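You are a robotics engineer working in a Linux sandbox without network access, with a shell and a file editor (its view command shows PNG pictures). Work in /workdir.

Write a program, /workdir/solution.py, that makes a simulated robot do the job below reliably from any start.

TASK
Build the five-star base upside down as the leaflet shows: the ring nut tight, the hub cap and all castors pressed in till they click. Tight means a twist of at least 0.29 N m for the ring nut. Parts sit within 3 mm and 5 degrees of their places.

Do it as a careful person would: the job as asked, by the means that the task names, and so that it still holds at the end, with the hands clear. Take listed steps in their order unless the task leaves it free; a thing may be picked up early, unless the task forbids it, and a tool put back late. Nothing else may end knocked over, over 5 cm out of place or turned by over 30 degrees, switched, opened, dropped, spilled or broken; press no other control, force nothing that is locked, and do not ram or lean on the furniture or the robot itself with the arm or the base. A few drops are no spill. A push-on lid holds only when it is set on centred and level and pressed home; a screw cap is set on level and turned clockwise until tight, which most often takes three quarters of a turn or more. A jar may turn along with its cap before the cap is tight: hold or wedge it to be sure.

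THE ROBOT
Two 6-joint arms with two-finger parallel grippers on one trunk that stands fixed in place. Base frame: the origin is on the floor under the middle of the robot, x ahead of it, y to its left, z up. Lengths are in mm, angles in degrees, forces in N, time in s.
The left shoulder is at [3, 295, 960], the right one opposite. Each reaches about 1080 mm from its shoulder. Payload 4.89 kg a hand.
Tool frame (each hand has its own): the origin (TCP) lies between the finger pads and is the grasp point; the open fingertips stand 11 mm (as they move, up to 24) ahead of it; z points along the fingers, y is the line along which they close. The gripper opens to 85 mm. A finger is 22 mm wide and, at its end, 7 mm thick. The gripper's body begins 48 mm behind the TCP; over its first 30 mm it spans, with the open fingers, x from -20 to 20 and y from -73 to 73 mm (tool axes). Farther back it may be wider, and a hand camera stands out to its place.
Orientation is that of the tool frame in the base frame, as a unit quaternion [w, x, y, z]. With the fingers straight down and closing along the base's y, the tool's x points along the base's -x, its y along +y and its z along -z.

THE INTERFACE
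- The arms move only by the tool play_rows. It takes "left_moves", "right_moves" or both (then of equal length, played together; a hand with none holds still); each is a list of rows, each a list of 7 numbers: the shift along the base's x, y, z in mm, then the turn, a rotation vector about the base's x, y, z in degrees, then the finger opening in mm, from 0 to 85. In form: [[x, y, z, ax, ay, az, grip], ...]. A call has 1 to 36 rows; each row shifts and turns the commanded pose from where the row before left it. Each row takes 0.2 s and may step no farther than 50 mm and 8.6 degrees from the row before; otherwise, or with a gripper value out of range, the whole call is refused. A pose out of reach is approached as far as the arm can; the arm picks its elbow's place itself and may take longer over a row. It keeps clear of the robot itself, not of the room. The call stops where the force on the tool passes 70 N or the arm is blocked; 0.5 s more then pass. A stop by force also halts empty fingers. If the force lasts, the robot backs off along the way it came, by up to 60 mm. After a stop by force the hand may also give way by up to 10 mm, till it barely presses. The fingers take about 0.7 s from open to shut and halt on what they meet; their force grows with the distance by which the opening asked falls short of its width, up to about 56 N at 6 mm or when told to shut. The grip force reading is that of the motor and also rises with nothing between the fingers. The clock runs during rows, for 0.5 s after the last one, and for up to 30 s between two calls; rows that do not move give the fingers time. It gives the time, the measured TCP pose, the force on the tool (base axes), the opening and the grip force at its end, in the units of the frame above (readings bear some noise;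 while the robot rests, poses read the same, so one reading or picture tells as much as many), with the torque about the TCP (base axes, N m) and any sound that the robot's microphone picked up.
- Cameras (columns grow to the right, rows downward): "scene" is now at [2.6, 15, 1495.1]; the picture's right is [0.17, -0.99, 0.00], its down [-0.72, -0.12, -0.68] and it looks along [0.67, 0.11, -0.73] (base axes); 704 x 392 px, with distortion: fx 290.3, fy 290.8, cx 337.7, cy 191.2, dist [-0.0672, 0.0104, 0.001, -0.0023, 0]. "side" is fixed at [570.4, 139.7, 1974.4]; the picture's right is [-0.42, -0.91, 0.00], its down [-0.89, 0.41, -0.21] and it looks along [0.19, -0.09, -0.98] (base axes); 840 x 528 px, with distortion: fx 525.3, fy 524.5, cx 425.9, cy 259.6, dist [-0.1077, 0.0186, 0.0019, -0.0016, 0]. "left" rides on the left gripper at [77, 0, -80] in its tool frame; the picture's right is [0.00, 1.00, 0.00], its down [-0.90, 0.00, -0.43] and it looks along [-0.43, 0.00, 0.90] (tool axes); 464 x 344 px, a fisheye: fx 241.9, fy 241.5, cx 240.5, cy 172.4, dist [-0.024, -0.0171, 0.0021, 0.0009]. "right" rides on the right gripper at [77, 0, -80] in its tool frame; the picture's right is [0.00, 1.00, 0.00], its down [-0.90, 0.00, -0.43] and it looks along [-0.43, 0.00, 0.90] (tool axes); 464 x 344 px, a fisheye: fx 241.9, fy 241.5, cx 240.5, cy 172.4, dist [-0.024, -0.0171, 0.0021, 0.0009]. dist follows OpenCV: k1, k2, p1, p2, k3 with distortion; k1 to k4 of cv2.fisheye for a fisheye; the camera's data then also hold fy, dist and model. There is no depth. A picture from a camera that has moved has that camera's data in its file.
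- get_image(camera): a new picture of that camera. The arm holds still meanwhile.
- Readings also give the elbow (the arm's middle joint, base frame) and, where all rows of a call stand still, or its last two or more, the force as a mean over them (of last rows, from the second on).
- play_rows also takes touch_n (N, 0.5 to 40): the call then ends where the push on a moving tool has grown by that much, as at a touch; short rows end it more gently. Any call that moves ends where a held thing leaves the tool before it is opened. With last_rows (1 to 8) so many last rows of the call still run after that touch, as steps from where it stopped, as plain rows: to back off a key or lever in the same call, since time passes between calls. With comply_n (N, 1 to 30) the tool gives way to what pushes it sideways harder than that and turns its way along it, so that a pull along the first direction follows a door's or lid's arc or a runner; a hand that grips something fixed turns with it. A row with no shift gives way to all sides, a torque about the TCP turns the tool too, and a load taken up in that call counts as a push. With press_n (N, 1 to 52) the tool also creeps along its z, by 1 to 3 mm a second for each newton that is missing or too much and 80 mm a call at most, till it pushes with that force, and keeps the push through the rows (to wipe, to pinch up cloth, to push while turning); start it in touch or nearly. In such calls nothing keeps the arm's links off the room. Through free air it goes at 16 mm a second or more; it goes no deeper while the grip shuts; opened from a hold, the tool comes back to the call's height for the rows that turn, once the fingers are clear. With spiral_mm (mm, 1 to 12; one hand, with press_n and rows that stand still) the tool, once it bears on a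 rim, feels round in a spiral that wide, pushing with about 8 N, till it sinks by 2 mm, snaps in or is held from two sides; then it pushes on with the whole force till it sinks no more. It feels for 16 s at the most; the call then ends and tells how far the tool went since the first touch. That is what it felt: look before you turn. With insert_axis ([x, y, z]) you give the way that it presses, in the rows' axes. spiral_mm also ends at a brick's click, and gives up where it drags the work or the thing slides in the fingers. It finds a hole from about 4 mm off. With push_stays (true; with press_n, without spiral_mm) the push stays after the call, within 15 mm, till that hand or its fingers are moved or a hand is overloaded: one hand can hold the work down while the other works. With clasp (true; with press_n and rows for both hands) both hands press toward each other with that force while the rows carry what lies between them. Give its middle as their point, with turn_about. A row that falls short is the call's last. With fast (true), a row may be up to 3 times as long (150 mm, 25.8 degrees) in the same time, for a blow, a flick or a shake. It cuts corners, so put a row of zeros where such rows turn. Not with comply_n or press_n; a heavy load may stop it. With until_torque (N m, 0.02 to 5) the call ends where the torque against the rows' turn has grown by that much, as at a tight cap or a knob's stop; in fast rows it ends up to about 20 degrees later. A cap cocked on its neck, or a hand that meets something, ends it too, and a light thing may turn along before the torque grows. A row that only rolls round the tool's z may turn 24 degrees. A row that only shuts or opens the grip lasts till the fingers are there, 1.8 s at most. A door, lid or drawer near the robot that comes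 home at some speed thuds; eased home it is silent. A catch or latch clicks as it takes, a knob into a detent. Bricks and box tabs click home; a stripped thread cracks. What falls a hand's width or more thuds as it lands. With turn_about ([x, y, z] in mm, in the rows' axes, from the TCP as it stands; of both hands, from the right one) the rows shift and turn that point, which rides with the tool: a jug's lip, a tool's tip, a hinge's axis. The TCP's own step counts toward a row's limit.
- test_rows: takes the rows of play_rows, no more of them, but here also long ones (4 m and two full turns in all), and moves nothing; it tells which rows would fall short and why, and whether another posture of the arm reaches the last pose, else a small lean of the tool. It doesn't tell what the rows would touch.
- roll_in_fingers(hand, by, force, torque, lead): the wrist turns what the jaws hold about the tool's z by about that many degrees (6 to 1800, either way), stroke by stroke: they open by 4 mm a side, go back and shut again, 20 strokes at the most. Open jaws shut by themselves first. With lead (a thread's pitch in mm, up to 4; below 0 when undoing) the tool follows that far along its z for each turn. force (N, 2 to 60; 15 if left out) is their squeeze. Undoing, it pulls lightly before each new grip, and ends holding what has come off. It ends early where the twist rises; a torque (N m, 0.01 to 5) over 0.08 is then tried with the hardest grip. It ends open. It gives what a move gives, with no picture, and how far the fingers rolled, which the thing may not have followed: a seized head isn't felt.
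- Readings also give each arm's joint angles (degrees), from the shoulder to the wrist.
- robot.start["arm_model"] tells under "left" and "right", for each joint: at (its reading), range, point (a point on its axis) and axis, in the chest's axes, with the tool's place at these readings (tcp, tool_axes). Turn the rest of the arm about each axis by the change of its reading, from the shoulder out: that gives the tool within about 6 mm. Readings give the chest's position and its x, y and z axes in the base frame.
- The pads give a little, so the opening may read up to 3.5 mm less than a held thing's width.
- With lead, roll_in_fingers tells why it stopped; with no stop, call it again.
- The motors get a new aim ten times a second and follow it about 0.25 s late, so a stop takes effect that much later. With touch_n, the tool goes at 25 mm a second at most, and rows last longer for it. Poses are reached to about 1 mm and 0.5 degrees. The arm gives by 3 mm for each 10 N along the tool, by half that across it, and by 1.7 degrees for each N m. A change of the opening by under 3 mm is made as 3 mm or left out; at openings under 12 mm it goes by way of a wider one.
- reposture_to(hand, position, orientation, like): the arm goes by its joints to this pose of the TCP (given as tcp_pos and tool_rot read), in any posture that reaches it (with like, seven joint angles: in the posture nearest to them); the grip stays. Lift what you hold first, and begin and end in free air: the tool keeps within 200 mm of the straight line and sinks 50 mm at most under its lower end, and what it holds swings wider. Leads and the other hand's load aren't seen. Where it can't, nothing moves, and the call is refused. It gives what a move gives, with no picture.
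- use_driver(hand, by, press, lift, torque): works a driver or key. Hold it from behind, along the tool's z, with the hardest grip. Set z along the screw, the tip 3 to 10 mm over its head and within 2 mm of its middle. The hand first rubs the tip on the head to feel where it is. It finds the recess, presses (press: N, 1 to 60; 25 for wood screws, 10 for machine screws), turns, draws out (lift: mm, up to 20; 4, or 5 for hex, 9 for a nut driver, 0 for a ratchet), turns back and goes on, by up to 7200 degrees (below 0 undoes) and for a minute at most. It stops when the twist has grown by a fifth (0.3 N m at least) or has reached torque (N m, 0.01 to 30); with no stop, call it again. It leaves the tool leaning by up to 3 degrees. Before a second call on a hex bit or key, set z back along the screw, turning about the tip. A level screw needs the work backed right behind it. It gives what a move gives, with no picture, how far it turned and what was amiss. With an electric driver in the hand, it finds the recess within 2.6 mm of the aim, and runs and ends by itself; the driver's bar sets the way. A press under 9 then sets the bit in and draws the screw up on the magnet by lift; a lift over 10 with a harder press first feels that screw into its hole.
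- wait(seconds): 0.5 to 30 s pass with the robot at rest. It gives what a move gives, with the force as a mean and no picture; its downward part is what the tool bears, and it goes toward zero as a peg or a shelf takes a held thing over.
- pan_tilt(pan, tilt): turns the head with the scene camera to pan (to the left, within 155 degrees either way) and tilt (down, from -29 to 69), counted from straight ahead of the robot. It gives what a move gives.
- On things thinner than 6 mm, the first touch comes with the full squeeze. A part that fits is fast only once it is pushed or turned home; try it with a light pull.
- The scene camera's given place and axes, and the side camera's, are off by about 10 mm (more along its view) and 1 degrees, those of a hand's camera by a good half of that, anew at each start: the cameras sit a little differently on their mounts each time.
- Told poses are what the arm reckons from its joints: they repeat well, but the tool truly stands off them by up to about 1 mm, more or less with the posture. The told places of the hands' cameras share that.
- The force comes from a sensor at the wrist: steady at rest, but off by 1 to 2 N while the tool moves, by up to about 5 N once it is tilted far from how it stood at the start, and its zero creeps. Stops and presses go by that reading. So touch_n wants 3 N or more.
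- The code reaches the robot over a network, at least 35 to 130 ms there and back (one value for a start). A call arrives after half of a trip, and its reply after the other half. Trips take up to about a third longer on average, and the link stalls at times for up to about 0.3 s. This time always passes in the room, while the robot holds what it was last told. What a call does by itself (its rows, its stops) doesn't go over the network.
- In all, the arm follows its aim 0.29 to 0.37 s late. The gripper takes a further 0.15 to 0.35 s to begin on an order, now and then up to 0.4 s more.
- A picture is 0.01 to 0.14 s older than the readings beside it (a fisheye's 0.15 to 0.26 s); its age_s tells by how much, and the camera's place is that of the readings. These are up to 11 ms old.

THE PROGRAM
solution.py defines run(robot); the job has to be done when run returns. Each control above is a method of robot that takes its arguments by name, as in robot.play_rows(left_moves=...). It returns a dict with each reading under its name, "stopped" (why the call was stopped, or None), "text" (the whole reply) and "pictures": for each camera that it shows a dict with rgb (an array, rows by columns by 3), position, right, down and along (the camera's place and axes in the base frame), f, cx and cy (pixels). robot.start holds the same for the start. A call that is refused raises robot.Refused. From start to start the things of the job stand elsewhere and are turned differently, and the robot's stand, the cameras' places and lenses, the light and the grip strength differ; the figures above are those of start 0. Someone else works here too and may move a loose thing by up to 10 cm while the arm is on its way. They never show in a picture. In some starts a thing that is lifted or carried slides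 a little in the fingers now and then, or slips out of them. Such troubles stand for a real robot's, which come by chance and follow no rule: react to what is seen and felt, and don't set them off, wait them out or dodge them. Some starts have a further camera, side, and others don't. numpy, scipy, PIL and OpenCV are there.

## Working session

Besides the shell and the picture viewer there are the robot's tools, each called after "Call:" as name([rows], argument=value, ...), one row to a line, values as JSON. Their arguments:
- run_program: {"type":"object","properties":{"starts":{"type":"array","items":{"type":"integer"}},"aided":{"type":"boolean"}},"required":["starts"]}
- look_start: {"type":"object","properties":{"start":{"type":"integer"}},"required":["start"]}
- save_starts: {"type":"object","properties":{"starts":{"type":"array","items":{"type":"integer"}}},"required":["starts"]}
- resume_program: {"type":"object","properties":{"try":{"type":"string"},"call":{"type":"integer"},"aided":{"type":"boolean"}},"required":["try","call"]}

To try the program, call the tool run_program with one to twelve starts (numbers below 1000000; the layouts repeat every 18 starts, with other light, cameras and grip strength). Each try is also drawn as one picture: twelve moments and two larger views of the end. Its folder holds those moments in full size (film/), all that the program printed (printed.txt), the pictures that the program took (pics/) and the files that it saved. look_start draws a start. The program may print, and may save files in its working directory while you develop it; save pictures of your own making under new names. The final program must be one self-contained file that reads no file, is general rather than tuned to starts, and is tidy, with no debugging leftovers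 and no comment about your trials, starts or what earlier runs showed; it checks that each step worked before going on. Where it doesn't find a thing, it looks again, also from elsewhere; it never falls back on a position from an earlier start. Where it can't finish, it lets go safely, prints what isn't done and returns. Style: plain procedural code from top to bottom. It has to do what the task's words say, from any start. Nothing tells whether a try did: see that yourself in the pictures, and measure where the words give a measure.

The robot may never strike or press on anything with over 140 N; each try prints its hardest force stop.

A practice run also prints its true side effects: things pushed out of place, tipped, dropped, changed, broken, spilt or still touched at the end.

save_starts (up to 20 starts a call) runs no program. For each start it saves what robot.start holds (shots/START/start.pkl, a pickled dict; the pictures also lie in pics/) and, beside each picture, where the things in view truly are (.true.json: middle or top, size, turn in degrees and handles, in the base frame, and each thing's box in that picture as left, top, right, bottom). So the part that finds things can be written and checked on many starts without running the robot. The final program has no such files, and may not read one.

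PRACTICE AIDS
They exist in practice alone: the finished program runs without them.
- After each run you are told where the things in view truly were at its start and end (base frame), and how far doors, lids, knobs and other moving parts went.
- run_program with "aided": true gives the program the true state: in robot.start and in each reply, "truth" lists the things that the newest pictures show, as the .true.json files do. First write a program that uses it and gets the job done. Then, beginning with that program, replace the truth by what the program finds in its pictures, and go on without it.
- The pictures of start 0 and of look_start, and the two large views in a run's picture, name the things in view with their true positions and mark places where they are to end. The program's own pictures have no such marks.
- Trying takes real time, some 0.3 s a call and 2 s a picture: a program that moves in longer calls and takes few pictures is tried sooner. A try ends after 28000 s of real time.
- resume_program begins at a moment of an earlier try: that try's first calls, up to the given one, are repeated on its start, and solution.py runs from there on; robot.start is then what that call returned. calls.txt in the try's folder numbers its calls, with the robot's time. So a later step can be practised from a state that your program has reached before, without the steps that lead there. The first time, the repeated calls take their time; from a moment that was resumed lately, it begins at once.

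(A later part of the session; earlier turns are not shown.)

```bash
cd /workdir && cat src/g_building.py src/z_debug.py; cat dev/build.py
```

```text
# ---------------------------------------------------------------------------------- building

ORDER = ("hub", "leg", "plate", "nut", "cap", "bush", "castor")
CLICKING = ("cap", "castor")
# How deep each part goes into its place, how far short of that it may stop by a light push, and
# how far the hand stands back to see the place.
FITS = {"leg": (14.6, 3, 0), "plate": (43.5, 3, 75), "nut": (19.3, 3, 45), "cap": (10.5, 6, 35),
        "bush": (20, 8, 10), "castor": (22.1, 7, 25)}
TIGHT = 0.29                                    # N m


def lay_down(hand, target, doubt=10):
    """Sets the hand's load down on the table, which it may meet sooner or later by the doubt."""
    item, tool = ARMS[hand].load, target @ inverse(ARMS[hand].hold)
    travel(hand, shifted(tool, (10 + doubt) * Z))
    feel_down(hand, tool, doubt, 4)
    release(hand)
    item.pose = at_rest(item).pose


def lay_aside(hand):
    """Sets the hand's load down as low as it can lie, where it is out of the way of the legs."""
    arm, others = ARMS[hand], surroundings(ARMS[hand].load)
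    heights = height_maps(others)
    planned = height_maps(others + [thing("leg", poses[0]) for poses in vacancies("leg")])
    leans = [turn(axis, lean) for axis in (X, Y) for lean in range(-45, 46, 15)]
    ways = [resting(arm.load.kind, turn(Z, yaw) @ lean @ DOWN @ arm.hold[:3, :3], spot)
            for spot, yaw, lean in product(free_spots(planned), range(0, 360, 30), leans)]
    ways += arm.origins
    costs = hand_costs(hand, np.array([way.pose for way in ways]) @ inverse(arm.hold),
                       hand_points(arm.wide, round(arm.width)) - 2 * Z, heights)
    costs += [(middle(way)[2] - TOP) / 2 + length(corners(at_rest(way)) - corners(way)).max() / 4
              + 100 * (not has_room(way, heights)) + 20 * (not has_room(way, planned))
              for way in ways]
    if not np.isfinite(costs.min()):
        raise RuntimeError(f"there is no room to lay the {arm.load.kind} down")
    lay_down(hand, ways[np.argmin(costs)].pose, 15)


def pinch_away(item):
    """Takes a part wherever the fingers can and lays it aside; tells whether they can."""
    cost, hand, grip = cheapest_grip(pinches(item), height_maps(surroundings()))
    trace("pinch", round(cost, 1), hand, grip and grip.width, say(item))  #DBG
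    if np.isfinite(cost):
        grasp(hand, grip.pose, grip, 9)
        arm = ARMS[hand]
        arm.load, arm.hold, arm.origins = item, inverse(arm.pose) @ item.pose, []
        lay_aside(hand)
    return np.isfinite(cost)


def drag_away(item):
    """Draws a part into the open with the fingertips on its top; tells whether they get there."""
    heights, points = height_maps(surroundings(item)), apply(item.pose, item.shape.samples[:, 0])
    tops = points[points[:, 2] > points[:, 2].max() - 1.5]
    grips = [grip for top in tops[::len(tops) // 20 + 1] for grip in grips_round(
        top, top[2], 4, (0, 20, -20), range(0, 360, 30), length(top - middle(item)) / 8, room=0)]
    cost, hand, grip = cheapest_grip(grips, heights)

    def crowding(shift):
        return (100 * (middle(item)[0] + shift[0] < SCENE.area[0, 0] + 40)
                + sum(price * np.mean(sunk(heights[margin], points[:, None] + share * shift) > 3)
                      for (margin, price), share in product(((1, 9), (9, 1), (45, 1)), (0.2, 0.6, 1))))

    shift = min(SPINS[:, :3, 0] * 45, key=crowding)
    trace("drag", round(cost, 1), hand, shift, say(item))  #DBG
    if np.isfinite(cost):
        hover(hand, grip.pose, grip.opening)
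        feel_down(hand, grip.pose, 5, 3)
        pose = ARMS[hand].pose
        pressed = shifted(pose, -1.5 * Z)
        play(hand, rows(hand, pose, pressed, 2) + rows(hand, pressed, shifted(pressed, shift), 5),
             touch_n=20)
        lift(hand, 30)
        item.pose = level_move(pose, ARMS[hand].pose) @ item.pose
    return np.isfinite(cost)


def make_room(item, goals):
    """Moves aside what blocks the places of a part, else the part itself or a neighbour of it."""
    blocked = not np.isfinite(plan(item, goals, 0).ahead.min())
    points = carried(goals, skin(item)) if blocked else corners(item)
    gaps = [(length(points - middle(p)).min() * (p is not item), p) for p in SCENE.parts
            if not p.fitted and not (blocked and p is item)]
    near = [part for gap, part in sorted(gaps, key=first) if gap < 100]
    if not (any(map(pinch_away, near)) or any(map(drag_away, near))):
        raise RuntimeError(f"there is no way to take the {item.kind} to its place")


def check_hold(hand, view):
    """Sees how the load lies in the fingers; it may have slid down or turned in them."""
    arm, item = ARMS[hand], ARMS[hand].load
    axes, pads = arm.pose[:3, :3], apply(arm.pose, 6 * Z)
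    slack, spins, rivals = (1.5, 0.8, 0.7, 0.7, 1.5, 0.7), [0], []
    if item.kind == "castor":           # it rolls easily about its axle
        slack, spins = (2, 2, 2, 3, 3, 3), (0, 10, -10, 20, -20, 32, -32)
    for spin, drop, tip in product(spins, (0, 3, 6, 10), (0, 7, -7)):
        if abs(spin) < 15 or not (drop or tip):
            pose = shifted(item.pose @ frame(rotation=turn(Y, spin)), -drop * Z)
            rival = thing(item.kind, turned(pose, turn(axes[:, 1], tip), pads))
            share = fit([rival], [view], on_table(), slack, axes)
            doubt = 0.08 * bool(drop or tip) + 0.005 * abs(spin)
            rivals.append((support(rival, [view], on_table(), share - doubt), share, rival.pose))
    _, share, pose = max(rivals, key=first)
    trace("hold", round(share, 2), change(arm.hold, inverse(arm.pose) @ pose))  #DBG
    if share < 0.4:
        raise RuntimeError(f"the {item.kind} has turned in the fingers")
    item.pose, arm.hold = pose, inverse(arm.pose) @ pose


def push_home(hand, kind, tool, spiral):
    """Lowers the load into its place and presses it if it has to click; tells if it is home."""
    def press(force, count, **options):
        play(hand, still(hand, count), press_n=force, insert_axis=[0, 0, -1], **options)
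        return (ARMS[hand].pose - tool)[2, 3]

    (depth, short, _), clicks = FITS[kind], ROBOT.clicks
    left = feel_down(hand, tool, 6, 3)
    if left > max(depth - 5, short):
        left = press(10, 3, spiral_mm=spiral)
    if short < left < depth - 3:                # caught on the way in
        left = press(12, 3, spiral_mm=2)
    trace("left", round(left, 1), (ARMS[hand].pose - tool)[:2, 3])  #DBG
    near = -4.5 < left < short
    for force in (25, 40, 52, 52):
        if kind in CLICKING and near and ROBOT.clicks == clicks:
            press(force, 5)
    return ROBOT.clicks > clicks if kind in CLICKING else near


def install(hand, target):
    """Puts the hand's load into its place on the base and lets go of it there."""
    arm, item = ARMS[hand], ARMS[hand].load
    depth, _, back = FITS[item.kind]
    carrier = nearest_seat(item.kind, target)[0]
    seat = inverse(carrier.pose) @ target
    for spiral in (4, 5, 6, 7):
        tool = carrier.pose @ seat @ inverse(arm.hold)
        travel(hand, shifted(tool, (depth + 22) * Z - back * unit(tool[:3, 0] * (1, 1, 0))))
        view = look(hand)
        check_hold(hand, view)
        if not follow_base([view]):
            raise RuntimeError("the base isn't where it was")
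        before = carrier.pose  #DBG
        stack = [p for p in base() if length((p.pose - carrier.pose)[:2, 3]) < 5]
        score = (  #DBG
        fit(stack, [view], SCENE.parts, np.divide(FLAT, 3), reaches=(3, 2))
        ); trace("carrier", round(score, 2), change(before, carrier.pose))  #DBG
        tool = carrier.pose @ seat @ inverse(arm.hold)
        travel(hand, shifted(tool, (depth + 7) * Z))
        if push_home(hand, item.kind, tool, spiral):
            item.fitted = item.kind in CLICKING
            release(hand)
            return confirm(hand, item, carrier, seat)
        lift(hand, depth + 25)
    raise RuntimeError(f"the {item.kind} didn't go into its place")


def confirm(hand, item, carrier, seat):
    """Looks whether a part that was let go sits in its place, and keeps where that is."""
    item.pose = carrier.pose @ seat
    views = look_at(hand, middle(item), ARMS[hand].pose[:3, :3], 165)
    if not follow_base(views):
        raise RuntimeError("the base isn't where it was")
    goal = item.pose = carrier.pose @ seat
    score = fit([item], views, on_table(), (2, 2, 1, 1, 1, 2))
    trace("confirm", round(score, 2), change(goal, item.pose))  #DBG
    if not (item.fitted or score > 0.4 and sits_right(item, goal)):
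        raise RuntimeError(f"the {item.kind} doesn't sit right")
    item.pose, item.fitted = goal, True
    fit([item], views, on_table(), np.divide(FLAT, 3), reaches=(3, 2))


def slide_base(site):
    """Draws the hub, with the legs on its pins, over the table to another site."""
    hub = parts("hub")[0]
    choice = choose(hub, plan(hub, site[None], 0))
    if not np.isfinite(choice.cost):
        raise RuntimeError("the hub is out of reach")
    hand, arm = choice.hand, ARMS[choice.hand]
    grasp(hand, hub.pose @ choice.grip.pose, choice.grip)
    start = arm.pose
    play(hand, rows(hand, start, site @ inverse(hub.pose) @ start, 5, 1.5), touch_n=15)
    for item in base():
        item.pose = level_move(start, arm.pose) @ item.pose
    release(hand)
    if not follow_base(look_at(hand, middle(hub), arm.pose[:3, :3], 260)):
        raise RuntimeError("the base didn't follow the hand")


def advance(kind):
    """Takes the handiest loose part of a kind to its place, or a step nearer to it."""
    if not parts(kind, False) or not parts("hub"):
        raise RuntimeError(f"no loose {kind} is in sight")
    hub = parts("hub")[0]
    site = building_site(hub) if kind in ("hub", "leg") else hub.pose
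    if hub.fitted and not np.allclose(site, hub.pose):
        return slide_base(site)
    goals = (site @ [frame(rotation=spoke) for spoke in STAR] if kind == "hub"
             else np.concatenate(vacancies(kind)))
    choice = handiest(parts(kind, False), goals)
    item = choice.item
    for doubt in (0.45 if kind == "castor" else 0.6, 0.33, 0.33):
        hand, like = choice.hand, (choice.pose @ choice.grip.pose)[:3, :3]
        if not np.isfinite(choice.cost):
            hand, like = nearest_hand(middle(item)), DOWN
        sure = inspect(hand, item, like, doubt)
        choice = handiest([item], goals)
        if sure:
            break
    if not np.isfinite(choice.cost) or ROBOT.misses % 3 == 2:
        return make_room(item, goals)
    hand, arm = choice.hand, ARMS[choice.hand]
    grasp(hand, choice.pose @ choice.grip.pose, choice.grip)
    arm.load, arm.hold = item, inverse(arm.pose) @ choice.pose
    arm.origins = [thing(kind, choice.pose)]
    if choice.direct and kind != "hub":
        return install(hand, choice.target)
    lay_down(hand, choice.target)
    if choice.direct:
        sure = inspect(hand, item, arm.pose[:3, :3], 0.6)
        item.fitted = sure and length((item.pose - choice.target)[:3, 3]) < 12


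def align_legs():
    """Pinches each leg that has swung on its pins back into line."""
    hub = parts("hub")[0]
    hand = nearest_hand(middle(hub))
    views = [view for yaw in (-35, 35) for view in
             look_at(hand, middle(hub), turn(Z, yaw) @ DOWN, 300)]
    if not follow_base(views):
        raise RuntimeError("the base isn't where it was")
    for leg in parts("leg"):
        goal = hub.pose @ nearest_seat("leg", leg.pose)[1]
        score = fit([leg], views, on_table(), FLAT, reaches=(8, 4, 2))
        trace("leg", round(score, 2), change(goal, leg.pose))  #DBG
        if score > 0.45 and angle_between(leg.pose[:3, 0], goal[:3, 0]) > 1.1:
            grips = grips_round((150, 0, 22), 9, 26, LEANS[:5], (0, 180), pose=goal, room=24)
            cost, hand, grip = cheapest_grip(grips, height_maps(surroundings(leg)))
            if np.isfinite(cost):
                grasp(hand, grip.pose, grip)
                release(hand)
                leg.pose = goal


def roll_nut(hand, step, count, **options):
    """Rolls the hand clockwise by so many steps; gives why it was stopped, if it was."""
    return play(hand, [[0, 0, 0, *map(float, step * ARMS[hand].pose[:3, 2]), 0]] * count, **options)


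def twist_nut(hand):
    """Winds up the twist on the snug nut by degrees, pressing so that the base stays; gives the
    most that the nut has borne at rest."""
    arm, twist = ARMS[hand], 0
    for force in (20, 20, 20, 25, 30, 35, 40):
        roll_nut(hand, 0.75, 2, press_n=force)
        play(hand, still(hand, 3), press_n=force)
        twist = max(twist, arm.twist - arm.idle_twist)
        if twist > 1.8 * TIGHT:
            break
    return twist


def tighten():
    """Screws the ring nut down stroke by stroke, till it bears more than the twist that is asked."""
    align_legs()
    hub, nut = parts("hub")[0], parts("nut")[0]
    place = hub.pose[:3, 3] + (50.5 + fingertip(55)) * Z
    hand = nearest_hand(place)
    for _ in range(6):
        grasp(hand, tool_at(hand, place, -Z, 156), Record(width=55, opening=70))
        snug = roll_nut(hand, 8.5, 36, press_n=8, until_torque=0.18)
        twist = twist_nut(hand) if snug else 0
        release(hand)
        trace("stroke", snug, round(twist, 2))  #DBG
        SCENE.tight = twist > 1.2 * TIGHT
        if SCENE.tight:
            nut.pose = hub.pose @ frame(47.6 * Z)
        if snug and not follow_base(look_at(hand, middle(hub), DOWN, 300)):
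            raise RuntimeError("the base isn't where it was")
        if SCENE.tight:
            return
    raise RuntimeError("the ring nut doesn't get tight")


def recover(kind):
    """Frees the hands after a mishap and looks the table over."""
    for hand, arm in ARMS.items():
        if arm.opening == 0 and not arm.load:
            release(hand)
        if arm.pose[2, 3] < TOP + 130:
            lift(hand, 70)
        if arm.load and base():
            find_base([look(hand)])
        if arm.load:
            lay_aside(hand)
    if SCENE.surveyed:
        take_stock(kind)


def next_step():
    """The first step of the leaflet that isn't done, if there is one."""
    if not SCENE.surveyed:
        return Record(name="finding the parts", kind="hub", do=get_bearings)
    for kind in ORDER:
        missing = COUNTS[kind] - len(parts(kind, True))
        if missing:
            return Record(name=f"fitting {missing} {kind}(s)", kind=kind, do=partial(advance, kind))
        if kind == "nut" and not SCENE.tight:
            return Record(name="tightening the ring nut", kind=kind, do=tighten)
    return None


def build():
    """Does step after step, recovering from mishaps, till all are done or one keeps failing."""
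    tries, troubled = Counter(), False
    while (step := next_step()) and tries[step.name] < 18:
        tries[step.name] += 1
        try:
            if troubled:
                recover(step.kind)
            else:
                step.do()
            troubled = False
        except (RuntimeError, ROBOT.link.Refused) as mishap:
            print(f"Mishap: {mishap}.")
            trace_mishap(mishap, step)  #DBG
            troubled = True


def stand_clear(hand):
    """Lets go of what the hand holds and takes it away from the work."""
    arm = ARMS[hand]
    try:
        if arm.load:
            lay_aside(hand)
        elif arm.opening == 0:
            release(hand)
        travel(hand, PARKS[hand], 85)
    except (RuntimeError, ROBOT.link.Refused) as mishap:
        print(f"Mishap: {mishap}.")
        if arm.load:
            feel_down(hand, shifted(arm.pose, (TOP - arm.pose[2, 3]) * Z))
            release(hand)
        lift(hand, 80)


def run(robot):
    ROBOT.link = robot
    cv2.setNumThreads(1)
    note(robot.start)
    build()
    for hand in sorted(HANDS, key=lambda side: ARMS[side].pose[2, 3]):
        stand_clear(hand)
    undone = next_step()
    print(f"Not done: {undone.name} and the steps after it." if undone else "The base is built.")
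import pickle, time, traceback
np.set_printoptions(suppress=True, precision=1, linewidth=200)
DEBUG = Record(log=None, views=[], t=0)
def trace(*words):
    if DEBUG.log is None: DEBUG.log = open("log.txt", "w")
    print("%6.1f" % DEBUG.t, *words, file=DEBUG.log, flush=True)
def say(it): return '%s %s z%s yaw %.1f' % (it.kind, middle(it).round(1), np.array2string(it.pose[:3, 2], precision=2), heading(it.pose[:3, 0]))
def change(a, b): return 'moved %s %s' % ((b - a)[:3, 3], turn_vector(b[:3, :3] @ a[:3, :3].T))
def trace_reply(hand, moves, options, reply):
    DEBUG.t = reply["t"]; arm = ARMS[hand]
    extra = [l for l in reply["text"].split("\n") if not l.startswith(("left_", "right_", "chest", "head", "t:", "stopped", "left joints", "right joints", "truth"))]
    trace("   .", hand[0], len(moves), *["%s=%s" % (k[:6], v) for k, v in options.items() if k not in ("insert_axis", "fast")], arm.pose[:3, 3], "lean %.0f roll %.0f" % (angle_between(arm.pose[:3, 2], -Z), roll_of(hand, arm.pose)),
          "F", np.array(reply[hand + "_ft_force"]), "Mz", arm.twist, "w", arm.width, (reply["stopped"] or "").split("): ")[-1][:40], " | ".join(extra)[:150])
def trace_view(view):
    record = dict(vars(view), maps=None, rgb=cv2.imencode(".png", view.rgb)[1], gripper=(view.gripper.pose, ARMS[view.hand].width), mount=dict(MOUNT), wood=dict(WOOD),
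                  parts=[(p.kind, p.pose, p.fitted, any(p is a.load for a in ARMS.values())) for p in SCENE.parts], boards=[(b.kind, b.pose) for b in SCENE.boards])
    with open("views.pkl", "ab") as f: pickle.dump(record, f)
    DEBUG.views.append(0); trace("   view", len(DEBUG.views) - 1, view.hand)
DEBUG.mishaps = Counter()
def trace_mishap(mishap, step):
    trace("MISHAP", mishap, "|", step.name); DEBUG.mishaps[step.name] += "injected" not in str(mishap)
    if DEBUG.mishaps[step.name] > 3:
        if not INJECT or step.kind not in ("bush", "castor", "cap"): raise KeyError("debug abort")
        print("GIVEN UP", step.name); trace("GIVEN UP", step.name); DEBUG.mishaps.clear()
        for kind in {step.kind, "castor"} if step.kind == "bush" else {step.kind}: COUNTS[kind] -= 1
    if DEBUG.t > 2600: raise KeyError("debug abort")
INJECT = 0
if INJECT == 3:
    GRIPS["leg"] += grips_round((100, 0, 9), 2.5, 29, (0, 25, -25), (0, 180), 9, frame((0, 0, 14.9)))
    def roll_to(item, want):
        heights = height_maps(surroundings(item)); rests = stopovers(item.kind, heights)
        rests = rests[[want(r[0, 0]) for r in rests]]
        costs = grip_costs(item.kind, rests, heights) + grip_costs(item.kind, item.pose[None], heights)[:, None, None]
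        h, r, t, s, g = np.unravel_index(np.argmin(costs), costs.shape); hand, grip = HANDS[h], GRIPS[item.kind][g]; arm = ARMS[hand]
        trace("roll", hand, costs.min(), g, say(item))
        if not np.isfinite(costs.min()): return
        grasp(hand, item.pose @ grip.pose, grip); arm.load, arm.hold = item, inverse(arm.pose) @ item.pose
        lay_down(hand, rests[r, t, s]); trace("expected", say(item))
        if not inspect(hand, item, DOWN, 0.6): inspect(hand, item, DOWN, 0.33)
    def build():
        global handiest
        try: get_bearings()
        except RuntimeError: get_bearings()
        def attempt(f):
            try: f()
            except RuntimeError as e: trace("MISHAP", e); recover("leg")
        for _ in range(3):
            if not parts("hub", True): attempt(lambda: advance("hub"))
        leg = min(parts("leg"), key=lambda p: middle(p)[1])
        attempt(lambda: inspect("left", leg, DOWN, 0.6))
        attempt(lambda: roll_to(leg, lambda p: abs(p[2, 1]) > 0.9))
        attempt(lambda: roll_to(leg, lambda p: p[2, 2] < -0.9))
        plain = handiest
        handiest = lambda items, goals: plain([min(items, key=lambda p: middle(p)[1])], goals)
        for _ in range(5):
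            if not parts("leg", True): attempt(lambda: advance("leg"))
if INJECT in (1, 2):
    plain_play, plain_grasp, plain_site = play, grasp, building_site
    DEBUG.fresh, DEBUG.drops, DEBUG.rng, DEBUG.moved = False, Counter(), np.random.default_rng(), False
    def grasp(hand, tool, grip):
        plain_grasp(hand, tool, grip); DEBUG.fresh = True
    def building_site(hub):
        site = plain_site(hub)
        if not DEBUG.moved and not hub.fitted and INJECT > 1: site = shifted(site, np.array([45, -65, 0]))
        return site
    def play(hand, moves, **options):
        arm = ARMS[hand]
        if arm.load and DEBUG.fresh and options.get("fast"):
            DEBUG.fresh, kind = False, arm.load.kind; key = (kind, len(parts(kind, True)))
            if DEBUG.rng.random() < (0 if DEBUG.drops[key] else dict(hub=0.3, leg=0.45, plate=0.9, nut=0.9, cap=0.7, bush=0.45, castor=0.45)[kind]):
                DEBUG.drops[key] += 1; k = int(DEBUG.rng.integers(2, min(len(moves) - 2, 11) + 1)); wide = min(arm.wide + 10, 85)
                lost, arm.load, arm.opening = arm.load, None, wide; forget(lost); trace("DROP", kind, k, len(moves))
                plain_play(hand, [m if i < k else m[:6] + [float(wide)] for i, m in enumerate(moves)][:min(k + 4, len(moves) - 3)] + still(hand, 2), **options)
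                raise RuntimeError(f"injected drop of the {kind}")
        return plain_play(hand, moves, **options)
    def tighten():
        align_legs(); SCENE.tight = True
plain_run = run
def run(robot):
    try: plain_run(robot)
    except Exception:
        trace(traceback.format_exc()); print(traceback.format_exc()[-600:])
    for p in SCENE.parts: trace("end", p.fitted, say(p))
    print("t", DEBUG.t)
import glob,sys,re
final='final' in sys.argv
out=[]
for f in sorted(glob.glob('/workdir/src/*.py')):
    if final and 'z_debug' in f: continue
    s=open(f).read()
    if final: s=''.join(l for l in s.splitlines(True) if not l.rstrip().endswith('#DBG'))
    for a in sys.argv:
        if a.startswith('inject'): s=s.replace('INJECT = 0','INJECT = '+a[6:])
    out.append(s.strip('\n'))
open(sys.argv[-1] if sys.argv[-1].endswith('.py') and len(sys.argv)>1 else '/workdir/solution.py','w').write('\n\n\n'.join(out)+'\n')
```

```bash
cd /workdir && cat src/c_finding.py
```

```text
# ----------------------------------------------------------------------------------- finding

TOP = 740                                       # the height of the table
SCENE = Record(parts=[], boards=[], backdrop=[], area=None, surveyed=False, tight=False)
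COUNTS = {"hub": 1, "plate": 1, "leg": 5, "castor": 5, "nut": 1, "bush": 5, "cap": 1}
ROUND = ("plate", "nut", "cap", "bush")
# How each part may rest: its turn from upright, and the yaws in which it is looked for.
UPRIGHT = (0 * X, [0])
RESTS = {"hub": [(0 * X, range(0, 72, 6))], "plate": [UPRIGHT], "nut": [UPRIGHT],
         "leg": [(0 * X, range(0, 360, 5)), (90 * X, []), (-90 * X, []), (180 * X, [])],
         "castor": [(lean, range(0, 360, step)) for lean, step in
                    ((90 * X, 45), (-90 * X, 45), (93 * Y, 30), (-46.5 * Y, 30), (0 * X, 20))],
         "bush": [UPRIGHT, (78.6 * X, range(0, 360, 20)), (180 * X, [0])],
         "cap": [UPRIGHT, (50.7 * X, range(0, 360, 30)), (180 * X, [0])]}
FLAT = (3, 3, 0.05, 0.05, 0.05, 3)              # the slack of a thing that can only slide
# Bare metal is dark or white as the light falls, so there the outline has to count.
STRESS = {"leg": (1, 0.3, 0, 1), "bush": (0.8, 0.6, 1, 1)}


def ground(spots, margin=0):
    """The height of the table or, farther than the margin from its edges, of a board."""
    inside = [abs(apply(inverse(board.pose), spots)) + margin < board.shape.corners.max(0)
              for board in SCENE.boards]
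    return TOP + 9 * np.any([within[..., 0] & within[..., 1] for within in inside], axis=0)


def resting(kind, rotation, spot):
    """A part, so turned, with its middle over the spot and its lowest point on what is there."""
    item = thing(kind, frame(rotation=rotation))
    shift = spot - middle(item)
    shift[2] = ground(spot) - corners(item)[:, 2].min()
    return thing(kind, shifted(item.pose, shift))


def at_rest(item):
    """The part in the nearest pose in which it can rest on level ground."""
    rotation, up = item.pose[:3, :3], item.pose[2, :3]
    spin = turn(Z, (heading(up) - 90) * (item.kind in ROUND))
    rest = max((spin @ turn(lean, -1) @ Z for lean, _ in RESTS[item.kind]), key=up.dot)
    return resting(item.kind, swing(rotation @ rest, Z) @ rotation, middle(item))


def lattice(centre, half, pitch):
    """A level grid of points that reaches half (along x, along y) to each side of the centre."""
    rows, columns = (pitch * np.arange(-n, n + 1) for n in np.broadcast_to(half, 2) // pitch)
    return centre + rows[:, None, None] * X + columns[:, None] * Y


def area_round(spot, half):
    """The least and most x and y of a patch of the table."""
    return np.clip(spot[:2] + [[-half], [half]], *SCENE.area)


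def visible(view, points, hiding=()):
    """1 for points that lie in the picture with neither the hand nor a hiding block in line."""
    free = np.ones(view.rgb.shape[:2], np.float32)
    for block in [*blocks([view.gripper]), *hiding]:
        hull = cv2.convexHull(np.round(project(view, block) * 4).astype(np.int32))
        cv2.fillConvexPoly(free, hull, 0, shift=2)
    pixels = project(view, points)
    return sample(cv2.erode(free, np.ones((5, 5))), pixels) * in_picture(view, pixels)


def clarity(view, item):
    """How well a view shows a thing: 1 for all of it from 300 mm straight above."""
    sight = camera(view)[:3, 3] - middle(item)
    shown = visible(view, apply(item.pose, item.shape.samples[None, ::5, 0])).mean()
    return 300 * shown ** 2 * sight[2] / length(sight) ** 2


def best_views(views, item, count):
    return sorted(views, key=lambda view: clarity(view, item), reverse=True)[:count]


def mosaic(views, points, layer, hiding=()):
    """A map's values on a grid of points, each from the view most nearly above it, and which
    points were seen at all."""
    values, best = None, np.zeros(points.shape[:2])
    for view in views:
        steep = unit(camera(view)[:3, 3] - points)[..., 2] * visible(view, points, hiding)
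        seen = sample(getattr(maps(view), layer), project(view, points))
        values = 0 * seen if values is None else values
        better = steep > np.maximum(best, 0.45)
        values[better], best[better] = seen[better], steep[better]
    return values, np.float32(best > 0)


def extent(kind):
    """Half the size of the patch in which a part and its surround are compared with a view."""
    return 1.05 * SHAPES[kind].radius + 14


def agreement(item, eye, centre, pitch, paints, seen):
    """For each shift of a part over a map: its paints' overlap with the map's, and their sum."""
    rays = unit(lattice(centre, extent(item.kind), pitch) - eye)
    paint = cast([item], eye, rays.reshape(-1, 3))[1].reshape(rays.shape[:2])
    stress = np.float32(STRESS.get(item.kind, (1, 0.8, 0.3, 1)))
    expected, paints = np.float32(LOOKS[paint, 3:]) * stress, paints * stress
    rim = np.ones((2 * int(6 / pitch) + 1,) * 2)
    window = cv2.dilate(np.float32(paint != TABLE), rim) * (paint != MIRROR)
    weights = cv2.merge([window, np.sum(expected ** 2, -1)])
    total = cv2.matchTemplate(cv2.merge([np.sum(paints ** 2, -1), 0.8 * seen + 0.2]), weights,
                              cv2.TM_CCORR)
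    return np.array([2 * cv2.matchTemplate(paints, expected, cv2.TM_CCORR), total])


def guesses(kind, views, others, area, rise=0):
    """Poses within the area, best first, that suit the paints as seen from above: at rest on the
    ground, or so far above it."""
    pitch, found = np.clip(SHAPES[kind].radius // 10, 3, 5), []
    for lean, yaws in filter(itemgetter(1), RESTS[kind]):
        height = np.ptp((SHAPES[kind].corners @ turn(lean, -1))[:, 2])
        level = np.r_[area.mean(0), TOP + rise + (20 if kind == "hub" else height + 3)]
        points = lattice(level, np.ptp(area, axis=0) / 2 + extent(kind), pitch)
        layer = mosaic(views, points, "paints", blocks(others, TOP + rise + 3))
        for rotation in (turn(Z, yaw) @ turn(lean, 1) for yaw in yaws):
            item = resting(kind, rotation, level)
            score = np.divide(*agreement(item, level + 2000 * Z, level, pitch, *layer))
            for peak in np.argwhere((score == cv2.dilate(score, np.ones((7, 7)))) & (score > 0.25)):
                spot = np.r_[level[:2] + pitch * (peak - np.array(score.shape) // 2), TOP]
                found.append(Record(score=score[tuple(peak)], rotation=rotation, spot=spot))
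    return sorted(found, key=lambda guess: -guess.score)


def perched(item):
    """Poses in which a part lies on other things, with one side or all of it."""
    level, poses = at_rest(item), []
    along = turn(Z, heading(level.pose[:3, 0]))
    for rise, axis in product((6, 15, 30), (0 * X, X, Y, -X, -Y)):
        tilt = turn(along @ axis, np.degrees(np.arctan2(rise, item.shape.radius)))
        poses.append(shifted(turned(level.pose, tilt, middle(level)), rise * Z))
    return poses


def castor_poses(pose):
    """Batches of poses in which a castor's wheels look much the same and its stem doesn't."""
    axle, centre = pose[:3, 1], pose[:3, 3]
    level = turned(pose, swing(axle, unit(axle * (Z if abs(axle[2]) > 0.5 else X + Y))), centre)
    for start in [pose] + [turned(level, turn(axis, 14), centre) for axis in (X, Y, -X, -Y)]:
        yield [[start @ frame(rotation=turn(Z, side) @ turn(Y, spin)) for spin in range(0, 360, 15)]
               for side in (0, 180)]


def support(item, views, others, share):
    """How much speaks for a pose with that share of matching edges: more edges count more."""
    return (3 * share - 1) * sum(outline(view, item, others).weight.sum() for view in views)


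def right_way_round(leg, views, others):
    """The leg on that face and with that end ahead for which the views show most of its edges."""
    rivals = [thing("leg", leg.pose @ turned(np.eye(4), turn(Z, end) @ turn(X, roll),
                                             leg.shape.middle))
              for end, roll in product((0, 180), (0, 90, 180, 270))]
    return max(rivals, key=lambda rival: support(
        rival, views, others, fit([rival], views, others, (4, 4, 3, 3, 3, 3), reaches=(5, 3, 2))))


def recognise(rivals, views, others, reach):
    """Of rival poses of one part, each within reach of the truth, fits the best; gives it with
    its merit, which is 1 where all its edges and paints are seen as they should be."""
    kind, spot = rivals[0].kind, middle(rivals[0])
    views, pitch = best_views(views, rivals[0], 3), np.clip(SHAPES[kind].radius / 30, 1, 3)
    wide = lattice(spot, extent(kind) + reach, pitch)
    hiding = [block for block in blocks(others, corners(rivals[0])[:, 2].min() + 3)
              if length((block.mean(0) - spot)[:2]) > 8]
    layers = [(camera(view)[:3, 3], mosaic([view], wide, "paints", hiding)) for view in views[:2]]

    def slide(pose):
        if kind == "castor" and abs(pose[2, 1]) < 0.5 and pose[2, 3] > ground(spot) + 42:
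            pose = frame(pose[:3, 3], turn(Z, heading(pose[:3, 1]) - 90))   # upright in a post
        item = thing(kind, pose)
        centre = np.r_[middle(item)[:2], spot[2]]
        score = np.divide(*sum(agreement(item, eye, centre, pitch, *seen) for eye, seen in layers))
        peak = np.unravel_index(np.argmax(score), score.shape)
        shift = spot - centre + np.r_[pitch * (peak - np.array(score.shape) // 2), 0]
        return score[peak], thing(kind, shifted(pose, shift))

    def settle(poses, lean):
        fitted, tried = [], []
        for _, item in sorted(map(slide, poses), key=first, reverse=True):
            if len(tried) < 2 and all(length(corners(item) - c).max() > 8 for c in tried):
                tried.append(corners(item))
                tilt = min(lean, 2) if item.pose[2, 2] > 0.999 else lean
                edges = fit([item], views, others, (5, 5, 4, tilt, tilt, 8), reaches=(7, 4, 3, 2))
                buried = np.max(ground(corners(item), 8) - corners(item)[:, 2])
                fitted.append((edges * slide(item.pose)[0] * ramp(buried, 20, 4), item))
        return max(fitted, key=first)

    lean = 8 if kind == "castor" else 3 if kind in ("bush", "cap") else 1
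    best = settle([rival.pose for rival in rivals], lean)
    if kind in ("bush", "cap") or (kind == "castor" and best[0] < 0.55):
        for rest, yaws in RESTS[kind]:
            poses = [resting(kind, turn(Z, yaw) @ turn(rest, 1), spot).pose for yaw in yaws]
            best = max(best, settle(poses, lean), key=first)
    if best[0] < 0.15:
        return best
    if kind == "castor":
        for batches in castor_poses(best[1].pose):
            best = max(best, *(settle(poses, 8) for poses in batches), key=first)
            if best[0] > 0.5:
                break
        return best
    if best[0] < 0.55:
        merit, item = settle(perched(best[1]), 5)
        best = (merit, item) if merit > 1.15 * best[0] else best
    if kind == "leg" and (best[0] < 0.55 or best[1].pose[2, 2] < 0.99):
        best = settle([right_way_round(best[1], views, others).pose], 3)
    level_off(best[1], views, others)
    return best


def level_off(item, views, others):
    """Sets a part exactly as it rests on level ground, if the views agree as well with that."""
    level = at_rest(item)
    if length(corners(level) - corners(item)).max() < 6:
        score = fit([level], views, others, FLAT, reaches=(4, 2.5, 2))
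        if score > 0.92 * fit([item], views, others, [1] * 6, reaches=(2,)):
            item.pose = level.pose


def search(kind, views, others, count, area, rise=0):
    """Looks through the views for up to count parts of a kind, besides the things known."""
    left, found = guesses(kind, views, others, area, rise), []
    for _ in range(count + 6):
        if not left or sum(merit > 0.5 for merit, _ in found) == count:
            break
        spot, known = left[0].spot, others + [item for _, item in found]
        rivals = [thing(kind, shifted(resting(kind, guess.rotation, spot).pose, rise * Z))
                  for guess in left if length(guess.spot - spot) < 20][:16]
        merit, item = recognise(rivals, views, known, 24)
        left = [guess for guess in left if length(guess.spot - spot) > 24]
        trace("   search", rise, round(merit, 2), say(item))  #DBG
        if merit > (0.4 if rise else 0.3) and not any(clash(item, other) for other in known):
            found.append((merit, item))
            item.merit = merit  #DBG
            footprint = cv2.convexHull(np.float32(corners(item)[:, :2]))
            left = [g for g in left if cv2.pointPolygonTest(footprint, g.spot[:2], True) < -8]
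    return [item for _, item in sorted(found, key=first, reverse=True)[:count]]


def clash(item, other):
    """Whether a good part of one thing lies within the other, so that they can't both be there."""
    points = apply(inverse(other.pose) @ item.pose, 0.7 * skin(item) + 0.3 * item.shape.middle)
    outside = np.maximum.reduceat(points @ other.shape.normals.T - other.shape.offsets,
                                  other.shape.firsts, axis=1)
    return np.mean(outside.min(1) < 0) > 0.3


def find_furniture(views):
    """Finds the table's front edge and the two boards with what stands on them."""
    points = lattice(np.array([780, 140, TOP + 9.0]), (370, 800), 2)
    warmth = mosaic(views, points, "warmth")[0]
    brown = np.uint8((warmth > 0.22) & (warmth < 0.7))
    for operation, size in ((cv2.MORPH_OPEN, 5), (cv2.MORPH_CLOSE, 25)):
        brown = cv2.morphologyEx(brown, operation, np.ones((size, size)))
    lines = cv2.findContours(brown, cv2.RETR_EXTERNAL, cv2.CHAIN_APPROX_SIMPLE)[0]
    if len(lines) < 2:
        raise RuntimeError("the boards aren't in sight")
    poses = []
    for line in sorted(lines, key=cv2.contourArea)[-2:]:
        centre, _, yaw = cv2.minAreaRect(np.float32(points[line[:, 0, 1], line[:, 0, 0], :2]))
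        poses.append(frame([*centre, TOP], turn(Z, wrapped(yaw, 90))))
    right, left = sorted(poses, key=lambda pose: pose[1, 3])
    SCENE.boards = [thing("leg board", left), thing("castor board", right)]
    warmth, seen = mosaic(views, points - 9 * Z, "warmth")
    wood = ((warmth > -0.15) & (seen > 0))[:, 250:550].mean(1)
    front = points[np.argmax(wood > 0.5), 0, 0]
    SCENE.area = np.array([(front, right[1, 3] - 230), (left[0, 3] + 240, left[1, 3] + 190)])
    # What lies behind the boards is not part of the job.
    rear, inner = left[:2, 3] + (218, -150)
    steps = [(rear - 45, inner - 300, 30), (rear, 1000, 70), (rear + 60, 1000, 300)]
    SCENE.backdrop = [thing("backdrop", frame(TOP * Z), solid(
        *[prism(box(x, 1340, -800, y), 0, height, BOARD) for x, y, height in steps]))]
```

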